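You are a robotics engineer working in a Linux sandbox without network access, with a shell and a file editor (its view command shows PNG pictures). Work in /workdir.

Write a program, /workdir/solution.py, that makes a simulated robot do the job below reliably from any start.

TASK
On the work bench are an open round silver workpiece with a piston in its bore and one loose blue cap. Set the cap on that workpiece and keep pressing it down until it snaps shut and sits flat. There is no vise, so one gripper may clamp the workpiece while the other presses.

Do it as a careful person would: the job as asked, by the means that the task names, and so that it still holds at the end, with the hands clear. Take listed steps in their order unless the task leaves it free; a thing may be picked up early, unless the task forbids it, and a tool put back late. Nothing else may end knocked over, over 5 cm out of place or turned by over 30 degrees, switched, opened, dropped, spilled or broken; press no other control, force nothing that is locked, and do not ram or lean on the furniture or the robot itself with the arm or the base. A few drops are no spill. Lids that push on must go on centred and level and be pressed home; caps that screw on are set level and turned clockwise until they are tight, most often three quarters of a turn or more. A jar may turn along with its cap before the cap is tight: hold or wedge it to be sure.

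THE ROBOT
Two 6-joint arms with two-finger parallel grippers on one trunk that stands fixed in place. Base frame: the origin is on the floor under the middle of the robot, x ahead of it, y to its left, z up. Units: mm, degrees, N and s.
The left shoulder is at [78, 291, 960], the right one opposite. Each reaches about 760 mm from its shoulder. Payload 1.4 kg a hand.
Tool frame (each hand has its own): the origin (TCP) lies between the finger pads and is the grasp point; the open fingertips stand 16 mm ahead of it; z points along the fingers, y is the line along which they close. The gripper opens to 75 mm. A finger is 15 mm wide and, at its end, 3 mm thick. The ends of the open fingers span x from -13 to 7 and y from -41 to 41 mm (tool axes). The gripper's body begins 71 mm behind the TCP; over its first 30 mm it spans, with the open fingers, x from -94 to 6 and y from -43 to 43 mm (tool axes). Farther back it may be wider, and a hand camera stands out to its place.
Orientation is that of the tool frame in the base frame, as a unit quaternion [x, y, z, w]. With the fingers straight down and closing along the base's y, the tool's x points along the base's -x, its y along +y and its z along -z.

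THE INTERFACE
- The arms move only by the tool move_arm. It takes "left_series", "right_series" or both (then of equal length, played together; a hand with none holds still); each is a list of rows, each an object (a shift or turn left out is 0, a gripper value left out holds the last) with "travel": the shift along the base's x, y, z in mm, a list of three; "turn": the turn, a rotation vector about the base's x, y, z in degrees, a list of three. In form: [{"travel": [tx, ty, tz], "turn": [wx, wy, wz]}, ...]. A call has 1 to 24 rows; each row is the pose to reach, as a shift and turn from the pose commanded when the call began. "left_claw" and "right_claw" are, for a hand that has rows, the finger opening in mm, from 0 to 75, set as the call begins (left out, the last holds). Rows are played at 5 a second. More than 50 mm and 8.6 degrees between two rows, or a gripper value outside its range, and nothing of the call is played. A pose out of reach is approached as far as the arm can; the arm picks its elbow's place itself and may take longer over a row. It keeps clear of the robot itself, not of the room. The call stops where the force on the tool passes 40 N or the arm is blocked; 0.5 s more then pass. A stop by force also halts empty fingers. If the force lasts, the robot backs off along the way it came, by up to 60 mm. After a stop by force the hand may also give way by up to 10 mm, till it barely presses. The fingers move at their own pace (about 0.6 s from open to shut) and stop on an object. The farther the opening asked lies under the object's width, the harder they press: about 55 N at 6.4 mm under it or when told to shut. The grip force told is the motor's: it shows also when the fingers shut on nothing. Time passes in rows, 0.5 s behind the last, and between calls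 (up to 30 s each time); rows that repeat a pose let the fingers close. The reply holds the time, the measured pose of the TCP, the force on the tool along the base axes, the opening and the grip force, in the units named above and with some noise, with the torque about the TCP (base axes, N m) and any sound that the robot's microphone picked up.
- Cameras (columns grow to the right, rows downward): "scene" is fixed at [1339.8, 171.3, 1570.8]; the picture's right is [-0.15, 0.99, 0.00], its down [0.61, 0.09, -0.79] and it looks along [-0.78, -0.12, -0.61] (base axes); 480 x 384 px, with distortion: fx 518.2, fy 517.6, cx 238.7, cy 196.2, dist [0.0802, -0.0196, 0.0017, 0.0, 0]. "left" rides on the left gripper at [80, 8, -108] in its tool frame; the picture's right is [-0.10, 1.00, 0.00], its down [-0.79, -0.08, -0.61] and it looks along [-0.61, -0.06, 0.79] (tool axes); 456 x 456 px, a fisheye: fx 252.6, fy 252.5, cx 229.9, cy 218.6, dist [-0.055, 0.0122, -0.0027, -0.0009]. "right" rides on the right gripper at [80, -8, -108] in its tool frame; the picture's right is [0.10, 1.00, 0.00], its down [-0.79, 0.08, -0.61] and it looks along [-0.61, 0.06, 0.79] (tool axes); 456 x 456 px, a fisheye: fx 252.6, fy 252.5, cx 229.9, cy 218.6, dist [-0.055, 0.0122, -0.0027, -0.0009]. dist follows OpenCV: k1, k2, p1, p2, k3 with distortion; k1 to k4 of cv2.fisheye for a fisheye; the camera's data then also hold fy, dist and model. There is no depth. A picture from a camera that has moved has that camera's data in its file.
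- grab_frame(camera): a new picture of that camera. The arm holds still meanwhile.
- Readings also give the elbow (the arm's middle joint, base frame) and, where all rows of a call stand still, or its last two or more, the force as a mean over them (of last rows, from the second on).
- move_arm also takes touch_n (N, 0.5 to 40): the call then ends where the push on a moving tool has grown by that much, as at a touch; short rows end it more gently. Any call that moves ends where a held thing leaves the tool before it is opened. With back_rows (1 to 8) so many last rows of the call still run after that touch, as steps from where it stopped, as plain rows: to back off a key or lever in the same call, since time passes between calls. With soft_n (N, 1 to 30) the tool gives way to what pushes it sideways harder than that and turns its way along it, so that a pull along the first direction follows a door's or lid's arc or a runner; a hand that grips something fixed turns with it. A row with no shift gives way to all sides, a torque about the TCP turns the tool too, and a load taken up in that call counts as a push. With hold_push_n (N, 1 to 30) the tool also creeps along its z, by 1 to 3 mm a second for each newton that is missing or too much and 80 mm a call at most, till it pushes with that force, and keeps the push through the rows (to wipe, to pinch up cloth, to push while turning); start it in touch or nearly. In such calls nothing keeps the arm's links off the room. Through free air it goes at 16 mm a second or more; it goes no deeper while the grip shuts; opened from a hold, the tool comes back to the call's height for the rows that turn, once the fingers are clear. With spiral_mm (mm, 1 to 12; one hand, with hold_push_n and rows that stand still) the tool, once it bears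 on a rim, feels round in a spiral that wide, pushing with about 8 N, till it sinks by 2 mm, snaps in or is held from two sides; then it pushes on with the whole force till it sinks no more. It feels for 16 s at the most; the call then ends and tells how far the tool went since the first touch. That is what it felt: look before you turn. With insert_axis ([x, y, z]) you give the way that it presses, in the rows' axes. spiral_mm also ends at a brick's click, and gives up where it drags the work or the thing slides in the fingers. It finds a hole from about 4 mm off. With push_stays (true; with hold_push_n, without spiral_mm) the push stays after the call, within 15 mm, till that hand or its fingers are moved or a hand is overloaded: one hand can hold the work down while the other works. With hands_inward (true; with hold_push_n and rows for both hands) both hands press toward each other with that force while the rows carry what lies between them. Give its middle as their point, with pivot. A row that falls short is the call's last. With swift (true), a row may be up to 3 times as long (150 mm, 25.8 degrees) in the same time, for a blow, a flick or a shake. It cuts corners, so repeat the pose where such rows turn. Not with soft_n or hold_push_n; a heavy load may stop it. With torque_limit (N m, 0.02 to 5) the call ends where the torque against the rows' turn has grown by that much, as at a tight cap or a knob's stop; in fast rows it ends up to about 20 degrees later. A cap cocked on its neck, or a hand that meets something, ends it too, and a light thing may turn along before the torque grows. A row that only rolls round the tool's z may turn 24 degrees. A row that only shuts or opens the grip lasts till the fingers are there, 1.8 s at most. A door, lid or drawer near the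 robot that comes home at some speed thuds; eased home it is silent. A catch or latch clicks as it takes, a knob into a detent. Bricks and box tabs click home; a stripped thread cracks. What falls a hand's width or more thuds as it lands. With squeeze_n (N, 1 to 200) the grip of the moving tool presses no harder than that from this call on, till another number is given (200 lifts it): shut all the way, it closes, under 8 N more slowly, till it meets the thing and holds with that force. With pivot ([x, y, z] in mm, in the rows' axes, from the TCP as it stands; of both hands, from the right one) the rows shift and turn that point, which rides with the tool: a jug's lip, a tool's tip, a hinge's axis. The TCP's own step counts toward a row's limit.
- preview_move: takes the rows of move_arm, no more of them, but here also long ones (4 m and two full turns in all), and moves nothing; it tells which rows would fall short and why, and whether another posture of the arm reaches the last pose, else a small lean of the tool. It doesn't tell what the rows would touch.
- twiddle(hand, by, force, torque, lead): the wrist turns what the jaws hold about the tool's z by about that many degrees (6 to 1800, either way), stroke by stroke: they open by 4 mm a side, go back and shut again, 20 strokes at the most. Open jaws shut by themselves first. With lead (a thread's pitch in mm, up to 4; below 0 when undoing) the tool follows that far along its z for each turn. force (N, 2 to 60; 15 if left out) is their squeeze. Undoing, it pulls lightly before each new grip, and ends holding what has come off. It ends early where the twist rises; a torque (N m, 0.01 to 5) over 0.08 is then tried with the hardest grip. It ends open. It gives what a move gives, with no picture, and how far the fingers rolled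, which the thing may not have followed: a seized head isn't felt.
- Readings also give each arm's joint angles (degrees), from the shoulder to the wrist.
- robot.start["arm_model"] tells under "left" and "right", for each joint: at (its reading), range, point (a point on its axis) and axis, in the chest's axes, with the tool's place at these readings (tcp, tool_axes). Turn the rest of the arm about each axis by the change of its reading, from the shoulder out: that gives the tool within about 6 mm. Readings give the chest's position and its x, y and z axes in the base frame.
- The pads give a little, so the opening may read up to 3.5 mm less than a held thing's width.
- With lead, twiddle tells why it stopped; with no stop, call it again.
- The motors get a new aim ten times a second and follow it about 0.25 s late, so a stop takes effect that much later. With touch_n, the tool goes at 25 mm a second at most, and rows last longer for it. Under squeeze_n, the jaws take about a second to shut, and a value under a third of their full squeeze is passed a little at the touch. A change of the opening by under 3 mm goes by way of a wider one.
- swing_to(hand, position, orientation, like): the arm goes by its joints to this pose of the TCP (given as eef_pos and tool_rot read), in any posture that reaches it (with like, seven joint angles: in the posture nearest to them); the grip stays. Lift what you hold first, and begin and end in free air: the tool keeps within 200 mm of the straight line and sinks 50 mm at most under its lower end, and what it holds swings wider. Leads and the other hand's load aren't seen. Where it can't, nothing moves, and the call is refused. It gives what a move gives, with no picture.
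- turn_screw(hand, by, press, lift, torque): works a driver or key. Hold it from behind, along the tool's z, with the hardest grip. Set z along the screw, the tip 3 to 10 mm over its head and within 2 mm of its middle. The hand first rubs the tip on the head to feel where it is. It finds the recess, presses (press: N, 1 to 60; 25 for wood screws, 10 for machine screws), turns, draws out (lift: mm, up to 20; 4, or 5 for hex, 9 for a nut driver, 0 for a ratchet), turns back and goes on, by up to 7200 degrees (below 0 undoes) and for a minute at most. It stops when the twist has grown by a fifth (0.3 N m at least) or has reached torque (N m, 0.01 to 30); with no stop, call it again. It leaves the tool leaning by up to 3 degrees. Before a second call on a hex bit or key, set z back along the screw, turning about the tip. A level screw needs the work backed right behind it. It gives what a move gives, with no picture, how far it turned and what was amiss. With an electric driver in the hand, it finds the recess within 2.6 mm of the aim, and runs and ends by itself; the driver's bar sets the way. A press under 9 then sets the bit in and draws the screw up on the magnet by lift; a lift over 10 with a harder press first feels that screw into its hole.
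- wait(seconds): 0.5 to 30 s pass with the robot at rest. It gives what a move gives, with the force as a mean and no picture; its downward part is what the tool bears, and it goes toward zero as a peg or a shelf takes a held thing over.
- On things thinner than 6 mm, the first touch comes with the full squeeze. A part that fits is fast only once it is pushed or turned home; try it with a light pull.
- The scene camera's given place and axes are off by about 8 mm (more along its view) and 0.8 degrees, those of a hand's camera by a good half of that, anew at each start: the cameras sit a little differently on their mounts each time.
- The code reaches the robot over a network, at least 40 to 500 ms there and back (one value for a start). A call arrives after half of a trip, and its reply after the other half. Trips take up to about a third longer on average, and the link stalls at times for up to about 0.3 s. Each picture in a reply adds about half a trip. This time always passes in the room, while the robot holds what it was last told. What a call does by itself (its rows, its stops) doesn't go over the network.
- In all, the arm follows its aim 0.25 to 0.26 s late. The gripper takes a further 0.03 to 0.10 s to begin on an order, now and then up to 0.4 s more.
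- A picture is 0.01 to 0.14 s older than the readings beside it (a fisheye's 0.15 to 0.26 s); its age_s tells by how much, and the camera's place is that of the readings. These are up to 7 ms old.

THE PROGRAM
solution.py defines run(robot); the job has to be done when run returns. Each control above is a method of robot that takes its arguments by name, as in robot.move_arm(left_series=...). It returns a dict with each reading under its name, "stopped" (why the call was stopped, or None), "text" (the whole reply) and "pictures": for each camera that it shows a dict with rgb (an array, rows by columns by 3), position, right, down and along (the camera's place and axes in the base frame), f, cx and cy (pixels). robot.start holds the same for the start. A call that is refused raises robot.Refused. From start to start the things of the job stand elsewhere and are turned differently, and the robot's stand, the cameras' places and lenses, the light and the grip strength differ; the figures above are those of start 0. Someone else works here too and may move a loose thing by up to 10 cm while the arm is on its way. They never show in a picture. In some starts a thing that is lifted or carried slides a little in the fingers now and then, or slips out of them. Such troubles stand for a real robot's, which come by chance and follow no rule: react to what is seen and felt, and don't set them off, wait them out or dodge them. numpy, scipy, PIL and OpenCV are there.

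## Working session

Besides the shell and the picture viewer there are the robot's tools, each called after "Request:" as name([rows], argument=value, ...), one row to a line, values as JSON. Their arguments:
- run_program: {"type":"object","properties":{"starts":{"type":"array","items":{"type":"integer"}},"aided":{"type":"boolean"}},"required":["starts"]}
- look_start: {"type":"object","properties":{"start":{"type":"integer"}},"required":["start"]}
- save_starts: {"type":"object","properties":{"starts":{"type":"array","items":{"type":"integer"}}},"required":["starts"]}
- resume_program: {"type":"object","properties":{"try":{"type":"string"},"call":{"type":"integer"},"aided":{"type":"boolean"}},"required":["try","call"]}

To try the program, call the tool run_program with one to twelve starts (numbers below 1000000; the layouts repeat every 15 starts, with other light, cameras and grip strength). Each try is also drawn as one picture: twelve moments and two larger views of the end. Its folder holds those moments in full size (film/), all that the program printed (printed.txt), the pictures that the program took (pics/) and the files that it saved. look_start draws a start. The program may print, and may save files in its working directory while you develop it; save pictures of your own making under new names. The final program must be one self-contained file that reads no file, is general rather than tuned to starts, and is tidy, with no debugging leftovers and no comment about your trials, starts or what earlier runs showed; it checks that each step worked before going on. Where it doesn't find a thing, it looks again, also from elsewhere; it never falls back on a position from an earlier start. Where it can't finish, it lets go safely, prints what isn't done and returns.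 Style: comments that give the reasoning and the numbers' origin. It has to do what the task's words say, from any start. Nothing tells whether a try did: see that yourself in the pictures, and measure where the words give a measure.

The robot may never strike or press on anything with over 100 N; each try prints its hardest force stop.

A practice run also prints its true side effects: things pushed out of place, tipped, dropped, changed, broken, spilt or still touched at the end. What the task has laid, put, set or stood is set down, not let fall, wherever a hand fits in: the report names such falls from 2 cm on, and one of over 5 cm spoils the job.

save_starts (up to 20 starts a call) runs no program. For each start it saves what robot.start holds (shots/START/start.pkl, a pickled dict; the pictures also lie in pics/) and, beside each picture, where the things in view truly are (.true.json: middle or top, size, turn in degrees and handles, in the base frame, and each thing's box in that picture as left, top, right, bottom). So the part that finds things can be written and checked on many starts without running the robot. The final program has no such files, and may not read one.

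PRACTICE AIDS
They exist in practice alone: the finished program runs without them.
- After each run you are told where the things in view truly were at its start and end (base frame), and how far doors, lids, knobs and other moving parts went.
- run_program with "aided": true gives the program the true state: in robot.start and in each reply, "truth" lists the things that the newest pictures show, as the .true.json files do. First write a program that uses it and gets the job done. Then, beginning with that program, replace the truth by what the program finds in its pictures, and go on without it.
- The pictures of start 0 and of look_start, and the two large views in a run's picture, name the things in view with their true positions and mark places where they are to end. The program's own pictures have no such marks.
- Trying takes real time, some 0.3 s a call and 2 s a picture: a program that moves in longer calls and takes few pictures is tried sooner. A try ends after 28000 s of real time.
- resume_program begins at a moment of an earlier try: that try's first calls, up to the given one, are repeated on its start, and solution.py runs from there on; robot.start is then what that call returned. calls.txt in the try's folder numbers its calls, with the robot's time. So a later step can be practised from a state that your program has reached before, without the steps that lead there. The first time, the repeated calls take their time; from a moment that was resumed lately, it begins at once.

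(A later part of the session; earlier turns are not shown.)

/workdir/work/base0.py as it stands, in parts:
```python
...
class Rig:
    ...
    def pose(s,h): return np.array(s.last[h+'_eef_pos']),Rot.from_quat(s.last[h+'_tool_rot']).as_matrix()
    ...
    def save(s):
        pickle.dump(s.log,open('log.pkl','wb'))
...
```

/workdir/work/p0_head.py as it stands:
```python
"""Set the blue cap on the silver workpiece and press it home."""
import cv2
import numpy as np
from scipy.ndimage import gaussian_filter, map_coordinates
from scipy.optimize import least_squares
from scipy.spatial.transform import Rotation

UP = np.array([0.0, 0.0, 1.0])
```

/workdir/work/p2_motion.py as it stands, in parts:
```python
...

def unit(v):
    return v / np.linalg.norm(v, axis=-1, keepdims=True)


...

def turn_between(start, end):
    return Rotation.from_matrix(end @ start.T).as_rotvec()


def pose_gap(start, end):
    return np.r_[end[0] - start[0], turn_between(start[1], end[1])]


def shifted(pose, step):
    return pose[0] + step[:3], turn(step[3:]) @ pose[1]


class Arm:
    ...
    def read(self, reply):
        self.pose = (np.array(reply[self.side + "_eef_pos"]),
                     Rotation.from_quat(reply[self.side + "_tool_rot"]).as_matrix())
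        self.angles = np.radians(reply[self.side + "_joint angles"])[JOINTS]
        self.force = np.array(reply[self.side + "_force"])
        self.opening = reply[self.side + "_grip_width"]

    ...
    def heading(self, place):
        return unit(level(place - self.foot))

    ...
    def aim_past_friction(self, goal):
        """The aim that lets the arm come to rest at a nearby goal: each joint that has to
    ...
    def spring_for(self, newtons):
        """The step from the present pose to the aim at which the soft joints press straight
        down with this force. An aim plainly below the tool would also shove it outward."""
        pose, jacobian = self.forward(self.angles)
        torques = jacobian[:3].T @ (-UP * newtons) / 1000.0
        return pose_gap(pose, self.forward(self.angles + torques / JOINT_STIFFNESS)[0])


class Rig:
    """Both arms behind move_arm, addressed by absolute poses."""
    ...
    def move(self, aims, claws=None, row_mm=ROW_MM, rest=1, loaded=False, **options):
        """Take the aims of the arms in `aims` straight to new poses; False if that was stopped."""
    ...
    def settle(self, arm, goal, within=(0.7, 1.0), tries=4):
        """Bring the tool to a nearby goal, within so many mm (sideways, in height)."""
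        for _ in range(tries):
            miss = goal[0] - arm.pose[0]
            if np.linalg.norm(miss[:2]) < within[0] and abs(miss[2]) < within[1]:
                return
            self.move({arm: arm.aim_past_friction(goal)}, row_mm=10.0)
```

Request:
run_program(starts=[0,1,2,4,5,6], aided=true)

```text
start 0: the program ran to its end; ended at 16 s after 21 calls; force stops 0; side effects: none; picture: runs/009_start0/film.png
truly, at the start (base frame, mm): capped workpiece middle [656.0, 100.0, 797.0], turned -90.0 degrees; fitted piston middle [656.0, 100.0, 800.0], turned -170.0 degrees
truly, at the end (base frame, mm): capped workpiece middle [656.0, 100.0, 797.0], turned -90.0 degrees; fitted piston middle [656.0, 100.0, 800.0], turned -170.0 degrees; cap middle [710.0, -30.0, 791.0], turned -90.0 degrees; sponge middle [876.0, 70.0, 801.0]; steel parts dish middle [911.0, 200.0, 806.0], turned -90.0 degrees; hex key middle [910.0, -110.0, 787.0], turned -70.0 degrees; piston middle [912.0, -228.0, 798.0], turned -90.0 degrees; cross screwdriver middle [986.0, -40.0, 800.0], turned -86.0 degrees; piston middle [926.0, -264.0, 798.0], turned -90.0 degrees; piston middle [972.0, -234.0, 798.0], turned -90.0 degrees; piston middle [909.0, -320.0, 798.0], turned -90.0 degrees; piston tray middle [945.0, -280.0, 793.0], turned -90.0 degrees; piston middle [977.0, -295.0, 798.0], turned -90.0 degrees; piston middle [951.0, -326.0, 798.0], turned -90.0 degrees
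truly, parts that move: kitchen scale tare button slides from 0 (shut) to 2 (open) mm: -0 at the start, -0 to -0 on the way, -0 at the end
  t 2.8 right at [ 610.1 -108.6  923.1] err [0.2 2.7 2.1] [ 0.1 -0.  -0. ] F [7.3 3.8 2.5] w 75.2 q [60.2 29.9 58.3]  
  t 2.8 left at [596.4 137.2 930.2] err [-2.7 -1.9  3.2] [ 0.1 -0.4 -0. ] F [-13.1   2.7  -2.2] w 75.0 q [52.1 43.  54.7]  
MOVED look cap [666. -70. 791.] [710. -30. 791.]
  t 5.5 right at [707.7 -33.4 845.6] err [-2.3 -3.4  4.6] [-0.   0.2 -0.4] F [ 6.6  2.9 -0.9] w 75.2 q [73.7 34.4 15.6]  
  t 5.5 left at [639.  229.2 852.5] err [-2.  -0.8 -6.5] [0.3 0.7 0. ] F [ 7.  -1.3 -0.9] w 0.0 q [46.2 77.9 11.7]  
  t 7.1 right at [709.7 -32.7 834.7] err [-0.3 -2.7  8.7] [ 0.1 -0.1 -0.4] F [-6.6 -2.6  1.4] w 75.2 q [75.2 34.1 14.2]  
  t 8.5 right at [706.4 -34.2 846.9] err [ -3.6  -4.2 -19.1] [-0.6  1.6 -0.2] F [ 3.9  0.9 -2.3] w 75.2 q [73.5 34.  16.6]  
  t 10.2 right at [656.1  99.1 870.2] err [ 0.1 -0.9 13.2] [ 0.3 -0.4 -0.1] F [4.  1.9 1.2] w 75.2 q [74.  32.2 11.7]  
  t 12.1 right at [656.2  98.9 845.9] err [ 0.2 -1.1 10.9] [ 0.2 -0.1 -0.2] F [-4.8 -2.3  0.8] w 75.2 q [76.5 32.3 10. ]  
  t 14.1 right at [638.1 -31.4 851.9] err [-2.9 -1.4 -7.1] [-0.4  0.8 -0. ] F [-2.2 -1.2 -0.8] w 0.2 q [61.1 50.  24.6]  
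  t 14.1 left at [657.1 100.  865.3] err [1.1 0.  8.3] [-0.1 -0.5  0.1] F [-9.5  3.2 -0.7] w 74.7 q [66.6 33.6 41.2]  
  t 15.7 left at [657.6  99.7 844.5] err [ 1.6 -0.3  9.5] [-0.1 -0.5  0.1] F [ 2.  -1.   1.4] w 74.7 q [66.7 38.2 36.5]

start 1: the program ran to its end; ended at 24 s after 21 calls; force stops 0; side effects: none; picture: runs/009_start1/film.png
truly, at the start (base frame, mm): capped workpiece middle [700.0, 78.0, 797.0], turned -90.0 degrees; fitted piston middle [700.0, 78.0, 800.0], turned -170.0 degrees
truly, at the end (base frame, mm): capped workpiece middle [700.0, 78.0, 797.0], turned -90.0 degrees; fitted piston middle [700.0, 78.0, 800.0], turned -170.0 degrees; cap middle [710.0, -80.0, 791.0], turned -90.0 degrees; sponge middle [920.0, 48.0, 801.0]; hex key middle [910.0, -160.0, 787.0], turned -70.0 degrees; steel parts dish middle [955.0, 178.0, 806.0], turned -90.0 degrees; piston middle [912.0, -278.0, 798.0], turned -90.0 degrees; cross screwdriver middle [1030.0, -62.0, 800.0], turned -86.0 degrees; piston middle [926.0, -314.0, 798.0], turned -90.0 degrees; piston middle [972.0, -284.0, 798.0], turned -90.0 degrees; piston tray middle [945.0, -330.0, 793.0], turned -90.0 degrees; piston middle [909.0, -370.0, 798.0], turned -90.0 degrees; piston middle [977.0, -345.0, 798.0], turned -90.0 degrees; piston middle [951.0, -376.0, 798.0], turned -90.0 degrees
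truly, parts that move: kitchen scale tare button slides from 0 (shut) to 2 (open) mm: -0 at the start, -0 to -0 on the way, -0 at the end
  t 3.1 right at [ 648.4 -129.7  923.6] err [-4.5  0.6  2.6] [ 0.3 -0.4 -0.3] F [-5.4 -0.7 -0.3] w 74.8 q [57.3 38.8 43.9]  
  t 3.1 left at [641.  116.6 925.6] err [-2.3 -1.1 -1.4] [-0.1  0.   0.3] F [-12.2   3.1  -2.5] w 75.1 q [58.7 35.  47.8]  
MOVED look cap [710. -92. 791.] [710. -80. 791.]
  t 7.2 right at [709.7 -82.  844.1] err [-0.3 -2.   3.1] [ 0.2 -0.1 -0.5] F [-5.8 -2.9  0.3] w 74.8 q [72.6 33.5 22.2]  
  t 7.2 left at [686.4 206.2 861.9] err [ 1.4 -1.8  2.9] [ 0.1 -0.7 -0. ] F [ 3.1 -0.7  0.3] w 0.4 q [57.7 55.1 21.5]  
  t 10.1 right at [710.9 -81.8 833.3] err [ 0.9 -1.8  7.3] [ 0.3 -0.3 -0.5] F [ 6.   1.7 -0.1] w 74.8 q [74.3 32.7 21.6]  
  t 12.4 right at [707.4 -82.6 849. ] err [ -2.6  -2.6 -17. ] [-0.4  1.6 -0.4] F [-1.2 -0.9 -2.2] w 74.8 q [72.5 32.3 24.2]  
  t 14.4 right at [679.3  66.1 866.7] err [-0.3  0.2  9.7] [ 0.6 -0.5 -0.2] F [-2.1 -1.5  0.9] w 74.8 q [74.3 32.9 10. ]  
  t 17.9 right at [679.1  66.5 838.5] err [-1.9 -0.3  3.5] [ 0.1  0.2 -0. ] F [-5.4 -3.4  1.1] w 74.8 q [77.3 32.7  8.1]  
  t 20.6 right at [681.9 -51.9 849.2] err [-3.1  0.1 -9.8] [-0.   0.8  0. ] F [-2.3 -0.5 -1.2] w 0.1 q [70.8 33.7 27.8]  
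  t 20.6 left at [699.2  76.6 863.1] err [-0.8 -1.4  6.1] [-0.6 -0.7 -0. ] F [-9.9  4.3 -0.3] w 75.0 q [68.8 36.4 23.9]  
  t 23.4 left at [698.9  75.9 839.5] err [-1.1 -2.1  4.5] [-0.4 -0.5  0.1] F [ 4.3 -0.5  1. ] w 75.0 q [71.7 35.2 23.4]

start 2: the program ran to its end; ended at 13 s after 21 calls; force stops 0; side effects: capped silver was pushed out of place; picture: runs/009_start2/film.png
truly, at the start (base frame, mm): capped workpiece middle [564.0, 0.0, 797.0], turned -90.0 degrees; cap middle [610.0, -130.0, 791.0], turned -90.0 degrees; fitted piston middle [564.0, 0.0, 800.0], turned -170.0 degrees
truly, at the end (base frame, mm): capped workpiece middle [550.0, -29.0, 797.0], turned -45.0 degrees; fitted piston middle [550.0, -30.0, 800.0], turned -124.0 degrees; cap middle [610.0, -130.0, 791.0], turned -90.0 degrees; sponge middle [784.0, -30.0, 801.0]; hex key middle [810.0, -210.0, 787.0], turned -70.0 degrees; steel parts dish middle [819.0, 100.0, 806.0], turned -90.0 degrees; piston middle [812.0, -328.0, 798.0], turned -90.0 degrees; cross screwdriver middle [894.0, -140.0, 800.0], turned -86.0 degrees; piston middle [826.0, -364.0, 798.0], turned -90.0 degrees; piston middle [872.0, -334.0, 798.0], turned -90.0 degrees; piston tray middle [845.0, -380.0, 793.0], turned -90.0 degrees; piston middle [809.0, -420.0, 798.0], turned -90.0 degrees; piston middle [877.0, -395.0, 798.0], turned -90.0 degrees; piston middle [851.0, -426.0, 798.0], turned -90.0 degrees
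truly, parts that move: kitchen scale tare button slides from 0 (shut) to 2 (open) mm: -0 at the start, -0 to -0 on the way, -0 at the end
  t 2.2 right at [ 548.8 -166.8  923.5] err [-3.9  0.9  2.5] [-0.2  0.5  0.1] F [-6.2 -1.5 -1.3] w 74.9 q [35.9 72.2 42.3]  
  t 2.2 left at [513.   49.7 931.1] err [ 0.6 -1.   4.1] [-0.1 -0.4  0.3] F [ 3.3 -3.2  1.8] w 74.8 q [37.7 67.9 43.9]  
  t 4.2 right at [ 607.6 -132.7  841.6] err [-2.4 -2.7  0.6] [-0.   0.2 -0.3] F [-5.  -1.8  0.7] w 74.9 q [49.  71.9 21.3]  
  t 4.2 left at [550.4 130.1 852.2] err [ 1.4  0.1 -6.8] [0.5 0.7 0.1] F [ 4.9 -2.5 -1.4] w 0.1 q [ 33.2 100.4   2.3]  
  t 5.5 right at [ 612.9 -131.   835.6] err [ 2.9 -1.   9.6] [ 0.3 -1.  -0.3] F [ 0.  -0.3  1.8] w 74.9 q [49.9 72.3 18.9]  
  t 6.7 right at [ 603.7 -134.4  846.8] err [ -6.3  -4.4 -19.2] [-0.7  2.  -0.3] F [ 0.5  0.  -2.9] w 74.9 q [49.  69.9 25.2]  
  t 8.3 right at [563.2  -1.1 862.9] err [-0.8 -1.1  5.9] [ 0.4 -0.3 -0.2] F [-6.4 -3.   0.1] w 74.9 q [50.3 65.1 26.2]  
  t 9.9 right at [565.3   0.9 844.3] err [1.3 0.9 9.3] [ 0.5 -0.3 -0.2] F [-0.3 -0.9  1.4] w 74.9 q [52.  66.1 23.2]  
  t 11.7 right at [ 548.  -130.1  853.1] err [-1.  -0.1 -5.9] [-0.4  1.  -0. ] F [ 5.8  2.1 -0.6] w 0.0 q [ 32.7 100.8   2.5]  
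  t 11.7 left at [564.4   0.4 862.4] err [0.4 0.4 5.4] [-0.5 -0.5  0.5] F [-6.2  4.3 -0.3] w 74.8 q [50.5 64.8 26.1]  
MOVED Lover wp [564.   0. 797.] [550. -29. 797.]
  t 13.0 left at [551.5 -29.9 844.7] err [ 1.5 -0.9  9.7] [-0.6 -0.7  0.3] F [-1.7  0.8  1.1] w 74.8 q [52.8 64.7 23.5]

start 4: the program ran to its end; ended at 13 s after 21 calls; force stops 0; side effects: none; picture: runs/009_start4/film.png
truly, at the start (base frame, mm): capped workpiece middle [556.0, 50.0, 797.0], turned -90.0 degrees; fitted piston middle [556.0, 50.0, 800.0], turned -170.0 degrees; cap middle [610.0, -80.0, 791.0], turned -90.0 degrees
truly, at the end (base frame, mm): capped workpiece middle [556.0, 50.0, 797.0], turned -90.0 degrees; fitted piston middle [556.0, 50.0, 800.0], turned -170.0 degrees; cap middle [610.0, -80.0, 791.0], turned -90.0 degrees; sponge middle [776.0, 20.0, 801.0]; steel parts dish middle [811.0, 150.0, 806.0], turned -90.0 degrees; hex key middle [810.0, -160.0, 787.0], turned -70.0 degrees; piston middle [812.0, -278.0, 798.0], turned -90.0 degrees; cross screwdriver middle [886.0, -90.0, 800.0], turned -86.0 degrees; piston middle [826.0, -314.0, 798.0], turned -90.0 degrees; piston middle [872.0, -284.0, 798.0], turned -90.0 degrees; piston tray middle [845.0, -330.0, 793.0], turned -90.0 degrees; piston middle [809.0, -370.0, 798.0], turned -90.0 degrees; piston middle [877.0, -345.0, 798.0], turned -90.0 degrees; piston middle [851.0, -376.0, 798.0], turned -90.0 degrees
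truly, parts that move: kitchen scale tare button slides from 0 (shut) to 2 (open) mm: -0 at the start, -0 to -0 on the way, -0 at the end
  t 2.0 right at [ 549.7 -123.3  922.9] err [-4.6 -1.   1.9] [-0.3  0.4 -0.4] F [-5.7 -1.3 -1.1] w 75.0 q [39.7 66.3 44.6]  
  t 2.0 left at [503.7  96.7 933.8] err [ 1.3 -0.3  6.8] [-0.3 -1.   0.5] F [ 0.1 -0.3  1.4] w 75.0 q [29.8 80.  39.2]  
  t 3.8 right at [608.6 -81.7 843.9] err [-1.4 -1.7  2.9] [-0.1  0.1 -0.4] F [-1.  -0.2  0.7] w 75.0 q [53.4 63.4 25.3]  
  t 3.8 left at [544.2 179.6 858.9] err [ 3.2 -0.4 -0.1] [ 0.1 -0.1  0.3] F [ 3.5 -1.   0.6] w 0.0 q [ 28.3 107.2  -0.7]  
  t 5.1 right at [612.4 -80.3 834.7] err [ 2.4 -0.3  8.7] [ 0.2 -0.7 -0.3] F [-4.  -1.8  2.4] w 75.0 q [54.4 64.1 22.8]  
  t 6.3 right at [605.3 -83.6 849. ] err [ -4.7  -3.6 -17. ] [-0.8  1.7 -0.4] F [ 0.3  0.  -2.5] w 75.0 q [53.7 60.8 29.3]  
  t 7.9 right at [557.1  49.9 861.8] err [ 1.1 -0.1  4.8] [ 0.5 -0.3  0. ] F [-5.6 -4.5 -0.1] w 75.0 q [57.  52.9 31.5]  
  t 9.3 right at [557.7  50.  844.7] err [1.7 0.  9.7] [ 0.6 -0.4 -0.1] F [0.3 0.3 1.9] w 75.0 q [57.9 55.2 28.2]  
  t 11.1 right at [540.7 -79.5 852.8] err [-0.3  0.5 -6.2] [-0.4  0.6 -0.2] F [-0.9 -0.7 -1.5] w 0.0 q [34.9 97.5  3.2]  
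  t 11.1 left at [556.2  51.8 860.7] err [0.2 1.8 3.7] [-0.1 -0.6  0.4] F [-10.3   5.4  -0.3] w 74.4 q [42.8 79.  19.7]  
  t 12.4 left at [558.9  51.4 843.2] err [2.9 1.4 8.2] [-0.1 -0.7  0.4] F [0.8 0.2 2.5] w 74.4 q [44.7 79.9 16.7]

start 5: the program ran to its end; ended at 22 s after 21 calls; force stops 0; side effects: none; picture: runs/009_start5/film.png
truly, at the start (base frame, mm): capped workpiece middle [672.0, 0.0, 797.0], turned -90.0 degrees; cap middle [660.0, -130.0, 791.0], turned -90.0 degrees; fitted piston middle [672.0, 0.0, 800.0], turned -170.0 degrees
truly, at the end (base frame, mm): capped workpiece middle [672.0, 0.0, 797.0], turned -90.0 degrees; fitted piston middle [672.0, 0.0, 800.0], turned -170.0 degrees; cap middle [660.0, -130.0, 791.0], turned -90.0 degrees; sponge middle [892.0, -30.0, 801.0]; hex key middle [860.0, -210.0, 787.0], turned -70.0 degrees; steel parts dish middle [927.0, 100.0, 806.0], turned -90.0 degrees; piston middle [862.0, -328.0, 798.0], turned -90.0 degrees; piston middle [876.0, -364.0, 798.0], turned -90.0 degrees; piston middle [922.0, -334.0, 798.0], turned -90.0 degrees; cross screwdriver middle [1002.0, -140.0, 800.0], turned -86.0 degrees; piston tray middle [895.0, -380.0, 793.0], turned -90.0 degrees; piston middle [859.0, -420.0, 798.0], turned -90.0 degrees; piston middle [927.0, -395.0, 798.0], turned -90.0 degrees; piston middle [901.0, -426.0, 798.0], turned -90.0 degrees
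truly, parts that move: kitchen scale tare button slides from 0 (shut) to 2 (open) mm: -0 at the start, -0 to -0 on the way, -0 at the end
  t 2.7 right at [ 602.3 -166.   924.2] err [0.  0.4 3.2] [-0.  -0.2 -0.4] F [-8.9 -1.4 -2.5] w 75.0 q [51.  46.5 52.3]  
  t 2.7 left at [615.3  47.2 931.7] err [-2.8  0.8  4.7] [-0.2 -0.7  0.3] F [-8.3  3.8 -2.7] w 75.1 q [57.  37.4 45.8]  
  t 6.3 right at [ 660.  -133.7  845.8] err [ 0.  -3.7  4.8] [ 0.1 -0.  -0.5] F [-5.  -2.3  0.6] w 75.0 q [63.8 43.3 34.8]  
  t 6.3 left at [656.  130.7 847.1] err [ -1.    0.7 -11.9] [0.4 1.1 0. ] F [ 7.  -2.  -1.2] w 0.1 q [56.  60.7 19.4]  
  t 8.9 right at [ 662.7 -132.7  837.2] err [ 2.7 -2.7 11.2] [ 0.3 -1.  -0.4] F [-0.7  0.   1.2] w 75.0 q [64.1 45.1 31.9]  
  t 10.8 right at [ 660.  -133.3  863.5] err [ 0.  -3.3 -2.5] [ 0.   0.2 -0.4] F [-3.  -1.3 -0.5] w 75.0 q [64.3 38.  39.8]  
  t 12.7 right at [671.4  -2.5 861.6] err [-0.6 -2.5  4.6] [ 0.   0.2 -0.2] F [-7.  -3.1  0.2] w 75.0 q [70.8 32.8 25.6]  
  t 15.9 right at [673.4  -2.  840.8] err [ 1.4 -2.   5.8] [ 0.  -0.  -0.2] F [4.5 1.5 0.2] w 75.0 q [73.8 31.  25. ]  
  t 18.4 right at [ 658.  -129.5  854.4] err [ 1.   0.5 -4.6] [-0.   0.1  0. ] F [11.9  5.1 -1.5] w 0.0 q [55.4 60.7 19.1]  
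  t 18.4 left at [673.9   0.9 865.6] err [1.9 0.9 8.6] [-0.4 -0.7  0.4] F [-1.4  0.5 -0.7] w 75.1 q [70.4 33.4 24.4]  
  t 21.0 left at [672.8  -0.5 842.3] err [ 0.8 -0.5  7.3] [-0.4 -0.5 -0. ] F [-8.9  4.3 -0.7] w 75.1 q [73.1 32.5 23.8]

start 6: the program ran to its end; ended at 22 s after 21 calls; force stops 0; side effects: none; picture: runs/009_start6/film.png
truly, at the start (base frame, mm): capped workpiece middle [566.0, 50.0, 797.0], turned -90.0 degrees; fitted piston middle [566.0, 50.0, 800.0], turned -170.0 degrees; cap middle [610.0, -80.0, 791.0], turned -90.0 degrees
truly, at the end (base frame, mm): capped workpiece middle [566.0, 50.0, 797.0], turned -90.0 degrees; fitted piston middle [566.0, 50.0, 800.0], turned -170.0 degrees; cap middle [610.0, -80.0, 791.0], turned -90.0 degrees; sponge middle [786.0, 20.0, 801.0]; steel parts dish middle [821.0, 150.0, 806.0], turned -90.0 degrees; hex key middle [810.0, -160.0, 787.0], turned -70.0 degrees; piston middle [812.0, -278.0, 798.0], turned -90.0 degrees; cross screwdriver middle [896.0, -90.0, 800.0], turned -86.0 degrees; piston middle [826.0, -314.0, 798.0], turned -90.0 degrees; piston middle [872.0, -284.0, 798.0], turned -90.0 degrees; piston tray middle [845.0, -330.0, 793.0], turned -90.0 degrees; piston middle [809.0, -370.0, 798.0], turned -90.0 degrees; piston middle [877.0, -345.0, 798.0], turned -90.0 degrees; piston middle [851.0, -376.0, 798.0], turned -90.0 degrees
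truly, parts that move: kitchen scale tare button slides from 0 (shut) to 2 (open) mm: -0 at the start, -0 to -0 on the way, -0 at the end
  t 2.3 right at [ 551.4 -122.3  922.9] err [-2.9 -0.   1.9] [-0.2 -0.  -0.2] F [-6.3 -2.6 -1. ] w 75.1 q [39.8 66.2 44.2]  
  t 2.3 left at [508.3  97.2 928.1] err [-3.9  0.6  1.1] [0.3 0.2 0.4] F [-4.6  1.5 -2.5] w 74.9 q [32.1 77.4 40.8]  
  t 6.0 right at [607.1 -83.6 842.1] err [-2.9 -3.6  1.1] [-0.2  0.4 -0.3] F [-4.2 -1.2 -0.3] w 75.1 q [53.3 63.8 25.4]  
  t 6.0 left at [551.9 180.1 858.4] err [ 0.9  0.1 -0.6] [0.1 0.1 0.2] F [ 3.6 -0.7 -0.7] w 0.2 q [ 29.9 104.6   0.8]  
  t 8.8 right at [612.4 -81.8 834.9] err [ 2.4 -1.8  8.9] [ 0.4 -0.7 -0.3] F [2.6 1.2 1. ] w 75.1 q [54.2 64.5 22.6]  
  t 10.8 right at [605.8 -84.1 848.6] err [ -4.2  -4.1 -17.4] [-0.6  1.8 -0.2] F [ 2.1  0.3 -2.8] w 75.1 q [53.8 60.7 29.4]  
  t 12.8 right at [566.9  49.5 863.9] err [ 0.9 -0.5  6.9] [ 0.5 -0.3  0.1] F [-3.  -2.5  0.2] w 75.1 q [60.  46.7 34.8]  
  t 15.8 right at [568.4  50.3 846.3] err [ 2.4  0.3 11.3] [ 0.7 -0.7  0.1] F [-0.3 -0.1  1.4] w 75.1 q [60.6 49.6 30.9]  
  t 18.4 right at [551.2 -79.1 853.6] err [ 0.2  0.9 -5.4] [-0.2  0.2  0.1] F [ 3.8  2.  -1.7] w 0.0 q [36.5 94.8  4. ]  
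  t 18.4 left at [566.1  52.1 860. ] err [0.1 2.1 3. ] [-0.3 -0.5  0.2] F [-9.2  5.3  0.1] w 74.8 q [44.9 75.4 21.1]  
  t 20.9 left at [568.6  50.9 844.3] err [2.6 0.9 9.3] [-0.5 -0.7  0.3] F [-0.7  0.9  2.2] w 74.8 q [46.5 76.5 18.1]
```

View /workdir/runs/009_start2/film.png

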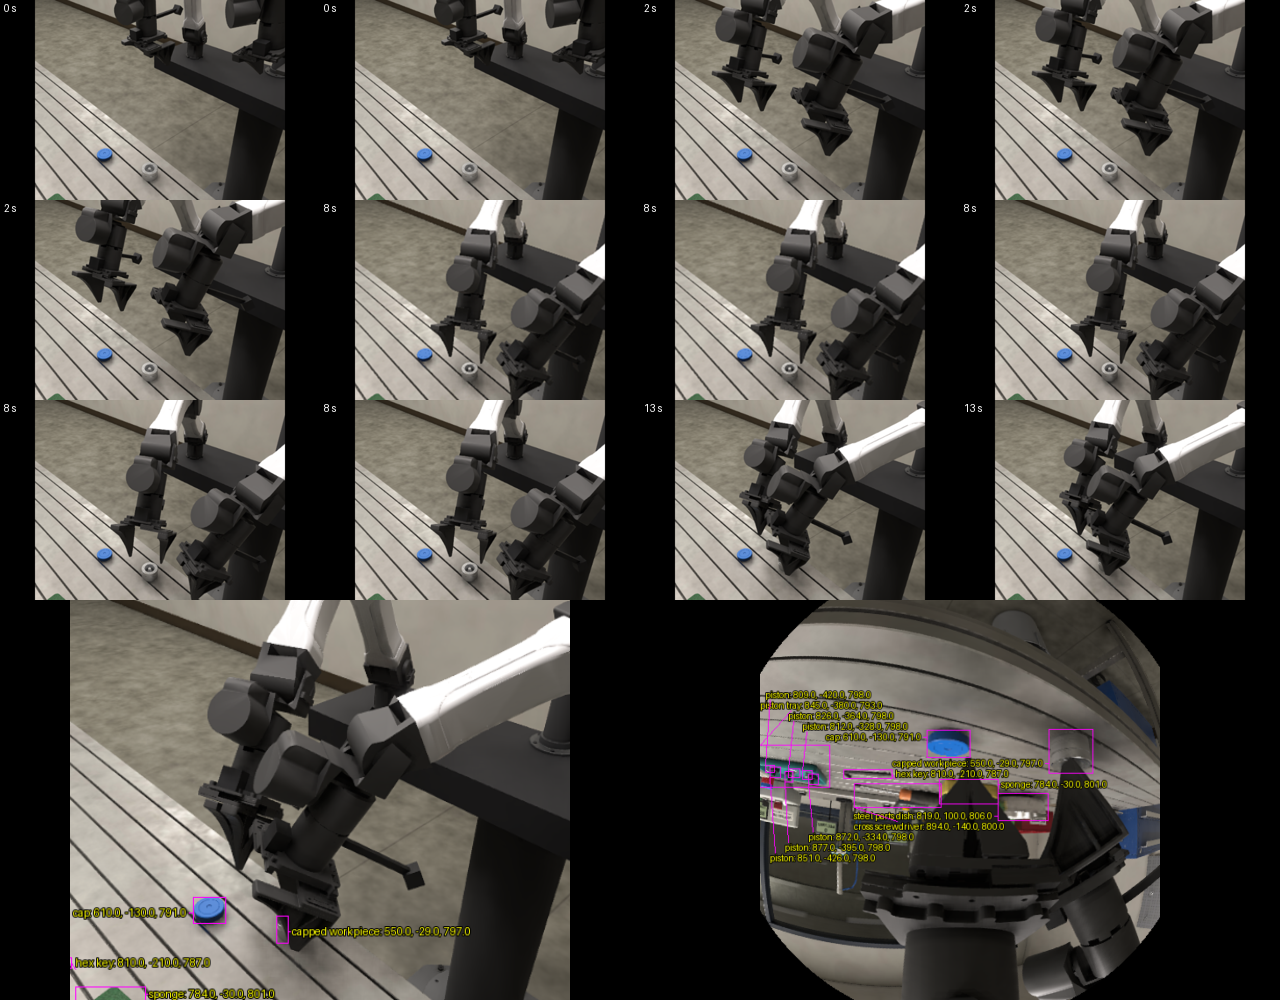

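```bash
cd /workdir; cat > work/p1_camera.py <<'E'


def unit(v):
    return v / np.linalg.norm(v, axis=-1, keepdims=True)


def level(v):
    """The horizontal part of a vector."""
    return np.array([v[0], v[1], 0.0])


def turn(rotvec):
    return Rotation.from_rotvec(rotvec).as_matrix()


# ---------------------------------------------------------------- pictures

class View:
    """One picture with its camera. `mount` is how far the camera truly sits from its given
    place, in its own axes."""

    def __init__(self, picture, mount=(0.0, 0.0, 0.0)):
        self.rgb = picture["rgb"].astype(np.float32)
        self.axes = Rotation.from_matrix(
            np.column_stack([picture["right"], picture["down"], picture["along"]])).as_matrix()
        self.eye = np.array(picture["position"], float) + self.axes @ mount
        self.focal = np.array([picture["f"], picture["fy"]])
        self.centre = np.array([picture["cx"], picture["cy"]])
        self.dist = np.array(picture["dist"], float)
        self.fisheye = picture["model"] == "fisheye"
        self.grey = gaussian_filter(self.rgb.mean(2), 0.5)

    def project(self, points):
        x, y, z = np.moveaxis((points - self.eye) @ self.axes, -1, 0)
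        k = self.dist
        if self.fisheye:
            radius = np.hypot(x, y) + 1e-9
            angle = np.arctan2(radius, z)
            scale = angle * np.polyval([k[3], k[2], k[1], k[0], 1.0], angle ** 2) / radius
            u, v = x * scale, y * scale
        else:
            x, y = x / z, y / z
            r2 = x * x + y * y
            scale = np.polyval([k[4], k[1], k[0], 1.0], r2)
            u = x * scale + 2 * k[2] * x * y + k[3] * (r2 + 2 * x * x)
            v = y * scale + 2 * k[3] * x * y + k[2] * (r2 + 2 * y * y)
        return np.stack([u, v], -1) * self.focal + self.centre

    def rays(self, pixels):
        undistort = cv2.fisheye.undistortPoints if self.fisheye else cv2.undistortPoints
        lens = np.array([[self.focal[0], 0, self.centre[0]], [0, self.focal[1], self.centre[1]], [0, 0, 1]])
        flat = undistort(np.array(pixels, float).reshape(-1, 1, 2), lens, self.dist)[:, 0]
        return unit(np.c_[flat, np.ones(len(flat))] @ self.axes.T)

    def outline(self, points, tangents):
        """Pixels of points on a curve, and the curve's normals in the picture (to its left)."""
        pixels = self.project(points)
        run = unit(self.project(points + 0.2 * tangents) - pixels)
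        return pixels, np.stack([run[..., 1], -run[..., 0]], -1)


def sample(image, pixels):
    return map_coordinates(image, [pixels[..., 1], pixels[..., 0]], order=1, mode="nearest")


def rise(image, pixels, normals, half=0.7):
    """How much the image grows across an edge, along its normals."""
    return sample(image, pixels + half * normals) - sample(image, pixels - half * normals)


def snap_to_edges(image, pixels, normals, reach):
    """For each outline point the steepest rise within `reach` pixels: its place and its height."""
    steps = np.arange(-reach, reach + 0.01, 0.25)
    rises = rise(image, pixels[:, None] + steps[:, None] * normals[:, None], normals[:, None])
    height = rises.max(1)
    # The middle of the peak's upper part is steadier than its very top.
    peak = np.clip(rises - 0.6 * height[:, None], 0, None) * (np.abs(steps - steps[rises.argmax(1), None]) < 1.6)
    found = (peak * steps).sum(1) / (peak.sum(1) + 1e-9)
    return pixels + found[:, None] * normals, height


# ---------------------------------------------------------------- the fingers

def finger_outline(opening):
    """Points and tangents (tool frame) of the fingertips' outline as the hand's camera sees it.
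    Measured in its pictures: the end is 12 mm wide and 2.7 mm thick; going back, the finger
    thickens by 0.18 and widens by 0.78 mm a mm."""
    points, tangents = [], []
    for side in (1, -1):
        inner = side * opening / 2
        corners = np.array([[-6 - 0.78 * 20, inner, -4], [-6, inner, 16], [6, inner, 16],
                            [6, inner + side * 2.7, 16], [6, inner + side * (2.7 + 0.18 * 22), -6]])
        for a, b, count in zip(corners, corners[1:], (12, 4, 3, 12)):
            points += [a + (b - a) * (i + 0.5) / count for i in range(count)]
            tangents += [side * unit(b - a)] * count
    return np.array(points), np.array(tangents)


def find_mount(picture, pose, opening):
    """The camera sits some mm off on its mount. Find the offset that puts the dark, open fingers
    where the picture shows them, and the share of their outline that agrees."""
    view = View(picture)
    points, tangents = finger_outline(opening)
    points, tangents = pose[0] + points @ pose[1].T, tangents @ pose[1].T
    normals = view.outline(points, tangents)[1]
    shade = np.log(view.grey + 8)
    steps = np.arange(-12.0, 12.1, 0.75)
    grid = np.stack(np.meshgrid(steps, steps, np.arange(-9.0, 9.1, 1.5)), -1).reshape(-1, 3)
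    pixels = view.project(points - (grid @ view.axes.T)[:, None])
    mount = grid[np.clip(rise(shade, pixels, normals, 1.3), -0.3, 0.3).mean(1).argmax()]

    def drawn(p):     # the offset, and a small roll of the picture about the fingertips
        middle = points.mean(0)
        return view.project(middle + (points - middle) @ turn(view.axes[:, 2] * p[3]).T - view.axes @ p[:3])

    p = np.r_[mount, 0.0]
    for reach in (2.5, 1.5):
        edges, height = snap_to_edges(view.grey, drawn(p), normals, reach)
        weight = np.clip(height / 8, 0, 1)
        p = least_squares(lambda q: np.r_[weight * ((drawn(q) - edges) * normals).sum(1), 20 * q[3]],
                          p, loss="soft_l1", f_scale=0.3, x_scale=[1, 1, 1, 0.01]).x
    agrees = (np.abs(((drawn(p) - edges) * normals).sum(1)) < 0.7) & (height > 4)
    return p[:3], agrees.mean()
E
python3 - <<'E'
s=open('/workdir/work/p2_motion.py').read()
a=s.index('def unit(v)'); b=s.index('def turn_between')
open('/workdir/work/p2_motion.py','w').write(s[:a]+s[b:])
E
cat > work/lib.py <<'E'
import glob,sys,time
for f in sorted(glob.glob('/workdir/work/p[0-4]_*.py')): exec(compile(open(f).read(),f,'exec'))
import pickle
from PIL import Image, ImageDraw
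np.set_printoptions(precision=1,suppress=True,linewidth=170)
def logs(pat):
    for d in sorted(glob.glob('/workdir/runs/'+pat)):
        try: yield d.split('/')[-1],pickle.load(open(d+'/log.pkl','rb'))
        except FileNotFoundError: pass
def tr(e,n):
    L=[np.array(t['centre']) for t in e['truth'] if t['name']==n and t['centre'][1]>-330 and t['centre'][0]<880]
    return L[0] if L else None
def tile(v,P,half=None,size=260,marks=None,text='',stretch=True):
    c=v.project(np.array(P,float)); half=half or int(1.0*40*v.focal[0]/np.linalg.norm(P-v.eye))
    x,y=int(c[0])-half,int(c[1])-half
    a=np.array(Image.fromarray(v.rgb.astype(np.uint8)).crop((x,y,x+2*half,y+2*half))).astype(float)
    if stretch:
        lo,hi=np.percentile(a[a>0],[3,99.5]) if (a>0).any() else (0,1); a=np.clip((a-lo)/(hi-lo+1),0,1)*255
    im=Image.fromarray(a.astype(np.uint8)).resize((size,size),Image.BICUBIC); dr=ImageDraw.Draw(im)
    for m,col in (marks or []):
        for u in (m+.5-[x,y])*size/(2*half): dr.point([tuple(u),(u[0]+1,u[1])],fill=col)
    if v.fisheye: im=im.rotate(180)
    ImageDraw.Draw(im).text((2,2),text,fill='yellow'); return im
def sheet(T,cols=6,out='/workdir/work/a.png'):
    s=T[0].size[0]; W=Image.new('RGB',(s*cols,s*((len(T)+cols-1)//cols)))
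    for k,t in enumerate(T): W.paste(t,((k%cols)*s,(k//cols)*s))
    W.save(out)
E
cat > work/t6.py <<'E'
exec(open('work/lib.py').read())
T=[]
for n,L in logs('009*'):
    M={}
    for h in ('right','left'):
        out=[]
        for e in L:
            if e['name']==h and e['poses'][h][1]>70 and e['tag']!='start':
                t=time.process_time(); m,a=find_mount(e['pic'],*e['poses'][h]); out.append('%s %.2f'%(m,a)); M.setdefault(h,m)
        print(n,h,' | '.join(out[:4]),'%.2fs'%(time.process_time()-t))
    for tag,c in (('look','left'),('Rover','left'),('Rover','right'),('Rnear','right'),('Lover','right'),('Lnear','left')):
        e=[e for e in L if e['tag']==tag and e['name']==c][0]; v=View(e['pic'],M[c]); w=tr(e,'capped workpiece')
        T.append(tile(v,w,text=f'{n} {tag} {c}',marks=[(v.project(w+[[0,0,13]]),'red')],half=int(52*252/np.linalg.norm(w-v.eye))))
sheet(T)
E
python3 work/t6.py
```

```text
009_start0 right [-3.2  6.8 -3.5] 0.95 | [-2.9  2.4 -1.7] 0.77 | [-3.1  2.1 -1.8] 0.81 | [-3.5  2.3 -1.9] 1.00 0.08s
009_start0 left [ 2.4 -0.9  8.4] 0.94 | [ 2.6 -0.8  8.9] 0.92 | [ 2.8 -0.7  8.9] 0.98 0.08s
009_start1 right [ 0.5 -0.3  3.7] 0.95 | [ 0.5 -0.6  4. ] 0.79 | [0.4 0.1 3.6] 0.84 | [-0.8  0.7  1.6] 0.81 0.08s
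009_start1 left [-1.8  1.8 -5.8] 0.94 | [-0.9  2.8 -6.8] 0.74 | [-1.1  2.5 -6.8] 0.89 0.09s
009_start2 right [-2.6  6.4 -0.5] 0.85 | [-2.9  6.3 -0.4] 1.00 | [-2.8  6.1 -0.2] 1.00 | [-3.4  6.9 -0.7] 0.97 0.09s
009_start2 left [ 1.7 -3.7 -0.4] 0.89 | [ 1.8 -4.2 -0.4] 0.97 | [ 1.7 -3.9 -0.2] 0.98 0.09s
009_start4 right [ 0.   1.8 -3.5] 0.89 | [ 0.1  1.8 -3.4] 0.92 | [-0.   1.4 -3.3] 0.92 | [ 0.   1.5 -3.3] 0.97 0.09s
009_start4 left [ 1.9 -5.2 -9.5] 0.90 | [ 1.8 -5.7 -9.6] 0.87 | [ 2.3 -5.5 -9.6] 0.94 0.08s
009_start5 right [-2.4  1.8 -0.9] 0.98 | [-2.3  2.1 -0.7] 0.92 | [-2.1  1.9 -0.6] 0.97 | [-1.8  1.9 -0.5] 0.97 0.09s
009_start5 left [-0.  -0.1  7.2] 0.95 | [0.9 0.2 7.8] 0.89 | [-1.1  0.3  7.3] 0.84 0.08s
009_start6 right [-1.4 -1.8  0.3] 0.90 | [-1.2 -1.5  0.5] 0.85 | [-1.6 -1.3  0.6] 0.90 | [-1.4 -1.6  0.5] 0.98 0.08s
009_start6 left [-0.8  2.6  6.7] 0.98 | [-0.7  1.9  6.3] 0.95 | [-0.5  2.6  6.5] 0.85 0.08s
```

View /workdir/work/a.png

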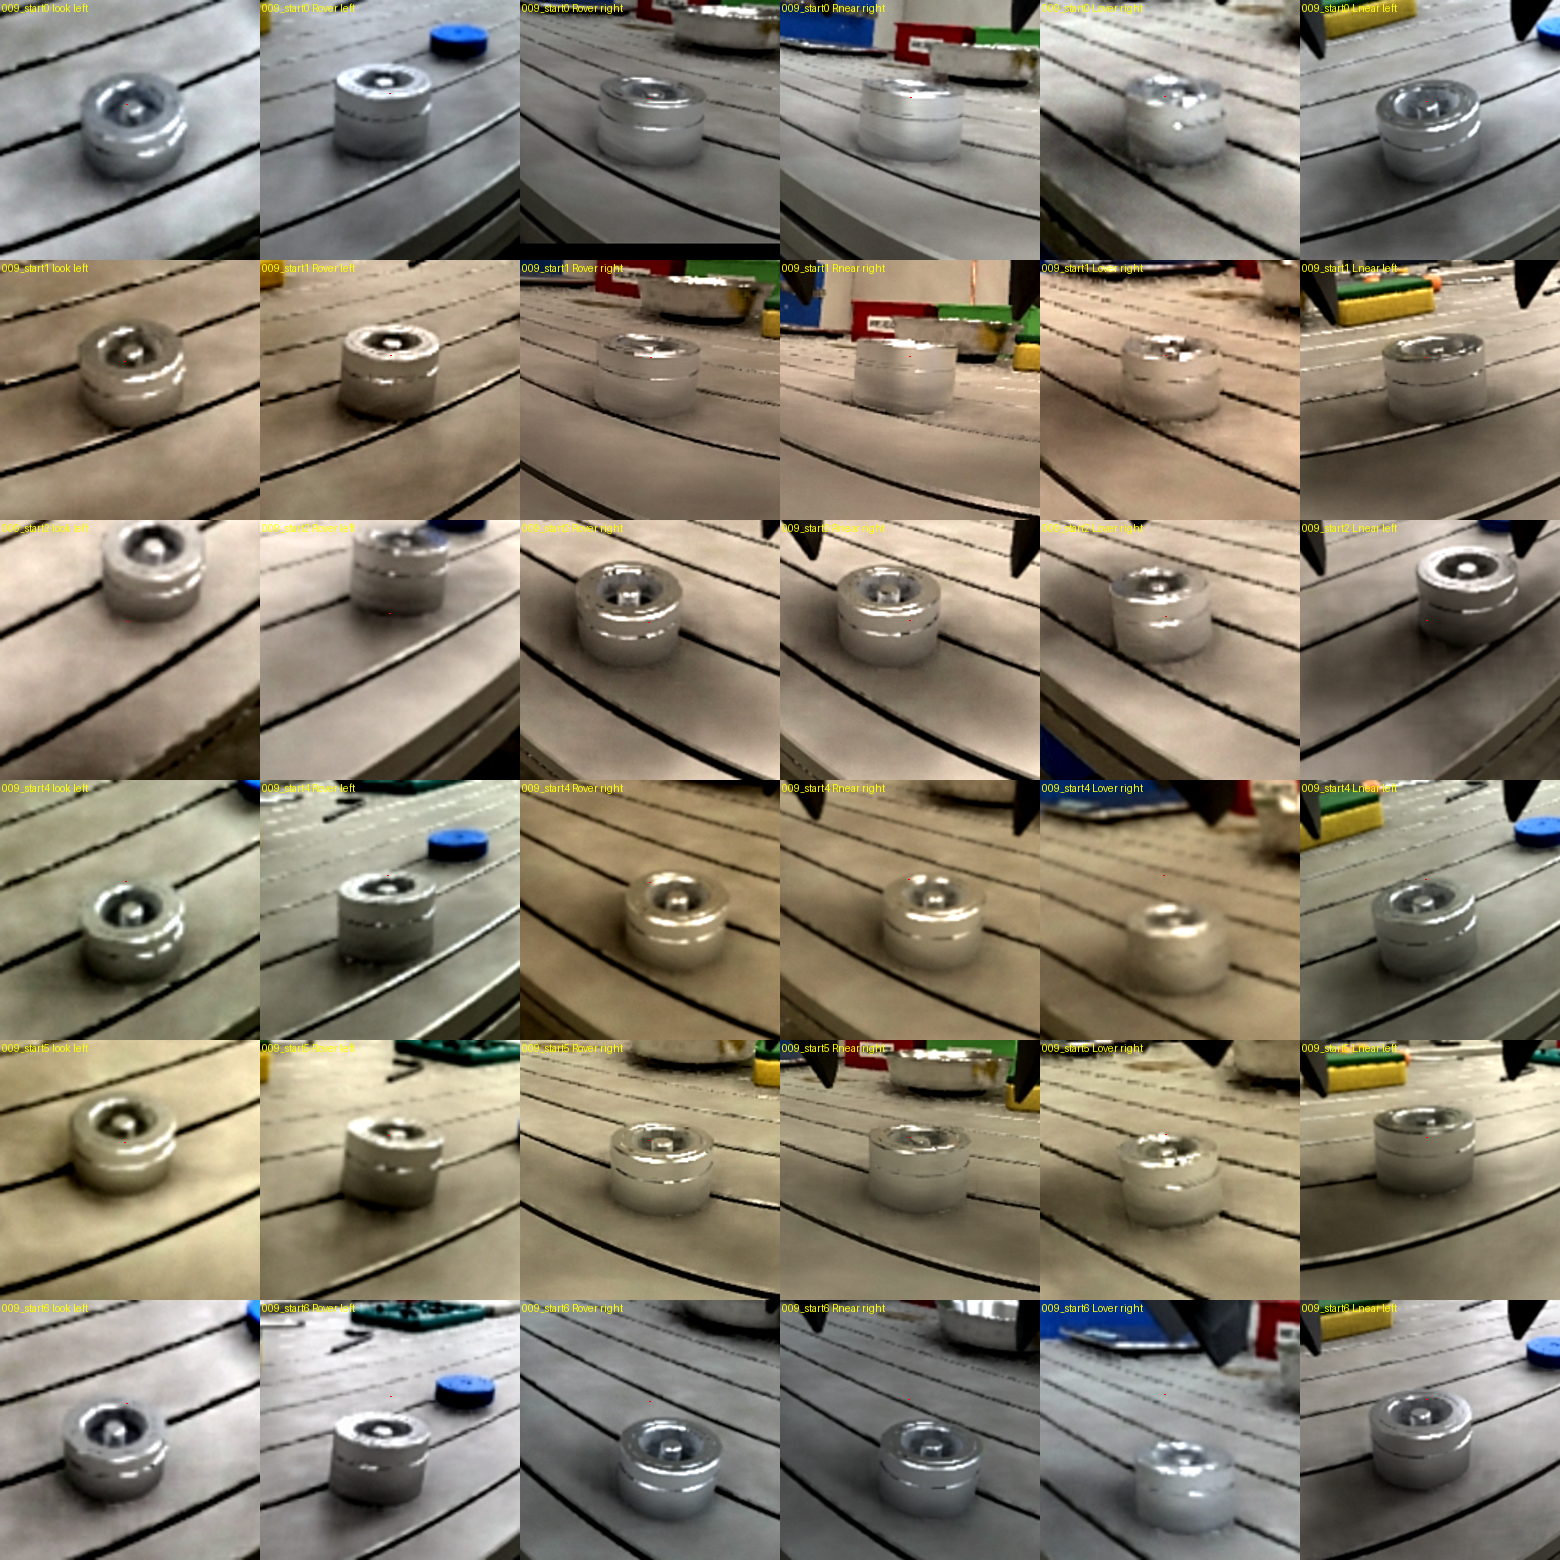

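```bash
cd /workdir; cat > work/t7.py <<'E'
exec(open('work/lib.py').read())
np.set_printoptions(precision=3)
for h in ('right','left'):
    A=[]
    for n,L in logs('009*'):
        B=[]
        for e in L:
            if e['name']==h:
                v=View(e['pic']); p,R=e['poses'][h][0]; B.append(np.r_[R.T@(v.eye-p),(R.T@v.axes).T.ravel()])
        B=np.array(B); A.append(np.median(B,0)); print(n,h,A[-1],np.abs(B[:,:3]-A[-1][:3]).max(1).round(1))
    print(np.mean(A,0))
E
python3 work/t7.py
```

```text
009_start0 right [  79.642   -8.614 -106.998    0.097    0.995   -0.      -0.787    0.077   -0.612   -0.609    0.06     0.791] [0.7 3.4 0.4 0.2 0.4 0.8 0.4]
009_start1 right [  79.839   -6.778 -107.722    0.096    0.995    0.      -0.787    0.075   -0.612   -0.61     0.059    0.791] [0.4 0.1 0.5 0.4 0.3 0.4 0.4]
009_start2 right [  80.567   -8.754 -108.075    0.098    0.995   -0.001   -0.788    0.077   -0.611   -0.608    0.061    0.791] [0.4 0.2 0.2 0.2 0.8 0.4 0.2]
009_start4 right [  80.657   -8.821 -108.092    0.097    0.995   -0.      -0.786    0.077   -0.613   -0.611    0.06     0.79 ] [0.4 0.2 0.2 0.2 0.2 0.4 0.3]
009_start5 right [  78.944   -8.118 -106.775    0.097    0.995   -0.001   -0.786    0.076   -0.613   -0.61     0.061    0.79 ] [0.6 0.3 0.3 0.4 0.4 0.7 0.6]
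009_start6 right [  79.228   -7.157 -107.238    0.098    0.995    0.001   -0.787    0.078   -0.612   -0.609    0.059    0.791] [0.1 0.4 0.3 0.3 0.2 0.4 0.3]
[  79.813   -8.04  -107.483    0.097    0.995   -0.      -0.787    0.077   -0.612   -0.609    0.06     0.791]
009_start0 left [  79.682    8.127 -107.574   -0.097    0.995    0.001   -0.787   -0.076   -0.612   -0.609   -0.06     0.791] [0.5 0.6 0.2 0.1 0.1 0.1]
009_start1 left [  80.264    7.791 -107.997   -0.099    0.995   -0.001   -0.787   -0.079   -0.612   -0.609   -0.06     0.791] [0.6 0.3 1.5 0.2 0.4 0.2]
009_start2 left [  79.753    7.348 -107.501   -0.097    0.995   -0.      -0.788   -0.077   -0.611   -0.608   -0.059    0.792] [0.5 0.3 0.2 0.3 0.3 0.1]
009_start4 left [  79.633    7.42  -107.412   -0.098    0.995   -0.002   -0.786   -0.078   -0.613   -0.61    -0.059    0.79 ] [0.5 0.2 0.2 0.1 0.6 0.5]
009_start5 left [  79.806    8.301 -107.49    -0.099    0.995   -0.002   -0.786   -0.079   -0.613   -0.61    -0.059    0.79 ] [0.4 0.2 0.3 0.3 0.7 0.5]
009_start6 left [  80.005    8.295 -107.814   -0.097    0.995    0.001   -0.786   -0.076   -0.613   -0.61    -0.06     0.79 ] [0.3 0.4 0.1 0.1 0.4 0.2]
[  79.857    7.88  -107.631   -0.098    0.995   -0.001   -0.787   -0.078   -0.612   -0.609   -0.059    0.791]
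```

```bash
cd /workdir; sed -n 26,36p runs/007_start3/calls.txt | tr '\n' ';'; cat > work/dev.py <<'E'

import pickle
np.set_printoptions(precision=1,suppress=True,linewidth=170)
LOG=[]; DBG=open('dbg.txt','w')
def dbg(*a): print(*a,file=DBG,flush=True)
def dbg_move(rig,aims,reply):
    extra=[l[:200] for l in reply['text'].split('\n') if not l.startswith(('left_','right_','chest','t:','left joints','right joints'))]
    for a,aim in aims.items():
        g=pose_gap(aim,a.pose)
        dbg('  t %.1f'%reply['t'],a.side,'at',a.pose[0],'err',g[:3],np.degrees(g[3:]),'F',a.force,'w',a.opening,'q',np.degrees(a.angles[1:4]),reply['stopped'] or '',extra or '')
def truth(r,name,near=None):
    L=[np.array(t['centre']) for t in r.get('truth',[]) if t['name']==name and t['centre'][1]>-330 and t['centre'][0]<880]
    return L[0] if L else None
def dbg_pic(rig,tag,name,reply,**kw):
    LOG.append(dict(tag=tag,name=name,pic=reply['pictures'][name],truth=[t for t in reply.get('truth',[]) if t['name'] in('cap','capped workpiece')],poses={a.side:(a.pose,a.opening) for a in rig.arms},**kw))
def dbg_save(): pickle.dump(LOG,open('log.pkl','wb'))
E
cat work/p0_head.py work/p1_camera.py work/p2_motion.py work/dev.py > solution.py; cat >> solution.py <<'E'
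def run(robot):
    g=Rig(robot); R,L=g.arms
    R.aim=shifted(R.pose,-np.r_[0.1-.5,-1-.5,12.1+5.7-5.7-0,np.radians([.3,-.7,1.1])]) 
    R.aim=shifted(R.pose,np.r_[0.4,1.5,-6.4,np.radians([-.3,.7,-1.1])])
    att=R.pose[1]; er=R.heading(R.pose[0]); el=np.cross(UP,er)
    def T():
        r=robot.grab_frame(camera='right'); t=[t for t in r['truth'] if t['name']=='cap'][0]
        return truth(r,'cap'),truth(r,'capped workpiece'),t['tilt']
    for name,e,d in [('0',er,0),('l',el,1.5),('l',el,2.5),('l',el,-3.5),('r',er,1.5),('r',er,-1.5),('r',er,2.5),('r',er,-2.5),('r',er,4),('0',er,0)]:
        for z in (832,825,821):
            c,w,t=T(); goal=R.pose[0]+level(w-c)+e*d+UP*(z-c[2])
            g.settle(R,(goal,att))
        c,w,t=T(); out='%s %.1f before %s wp %s |'%(name,d,c-w,w[:2]); p0=R.pose[0]; w0=w
        g.move({R:R.aim_past_friction((R.pose[0]-UP*7,att))},row_mm=3)
        base=R.aim; spring=R.spring_for
        for F in ((0,3,6) if len(g.heard)==0 and not (name=='0' and 'done' in dir()) else (0,3,6,8,10,12,14,16)):
            if F: g.move({R:shifted(base,R.spring_for(F))},loaded=True,row_mm=12)
            c,w,t=T(); out+=' F%d(%.0f) d%s c%s w%s t%d%s;'%(F,R.force[2],R.pose[0]-p0,(c-w).astype(int),(w-w0)[:2].astype(int),t,g.heard or '')
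        done=1
        print(out)
        g.move({R:base},loaded=True,row_mm=15)
        if g.heard: break
        g.move({R:(R.pose[0]+UP*30,att)})
E
```

```text
26 34.8 s move_arm;27 36.6 s move_arm;28 37.0 s grab_frame;29 38.6 s move_arm;30 39.0 s grab_frame;31 40.6 s move_arm;32 41.0 s grab_frame;33 42.6 s move_arm;34 43.0 s grab_frame;35 43.7 s grab_frame;36 44.4 s grab_frame;
```

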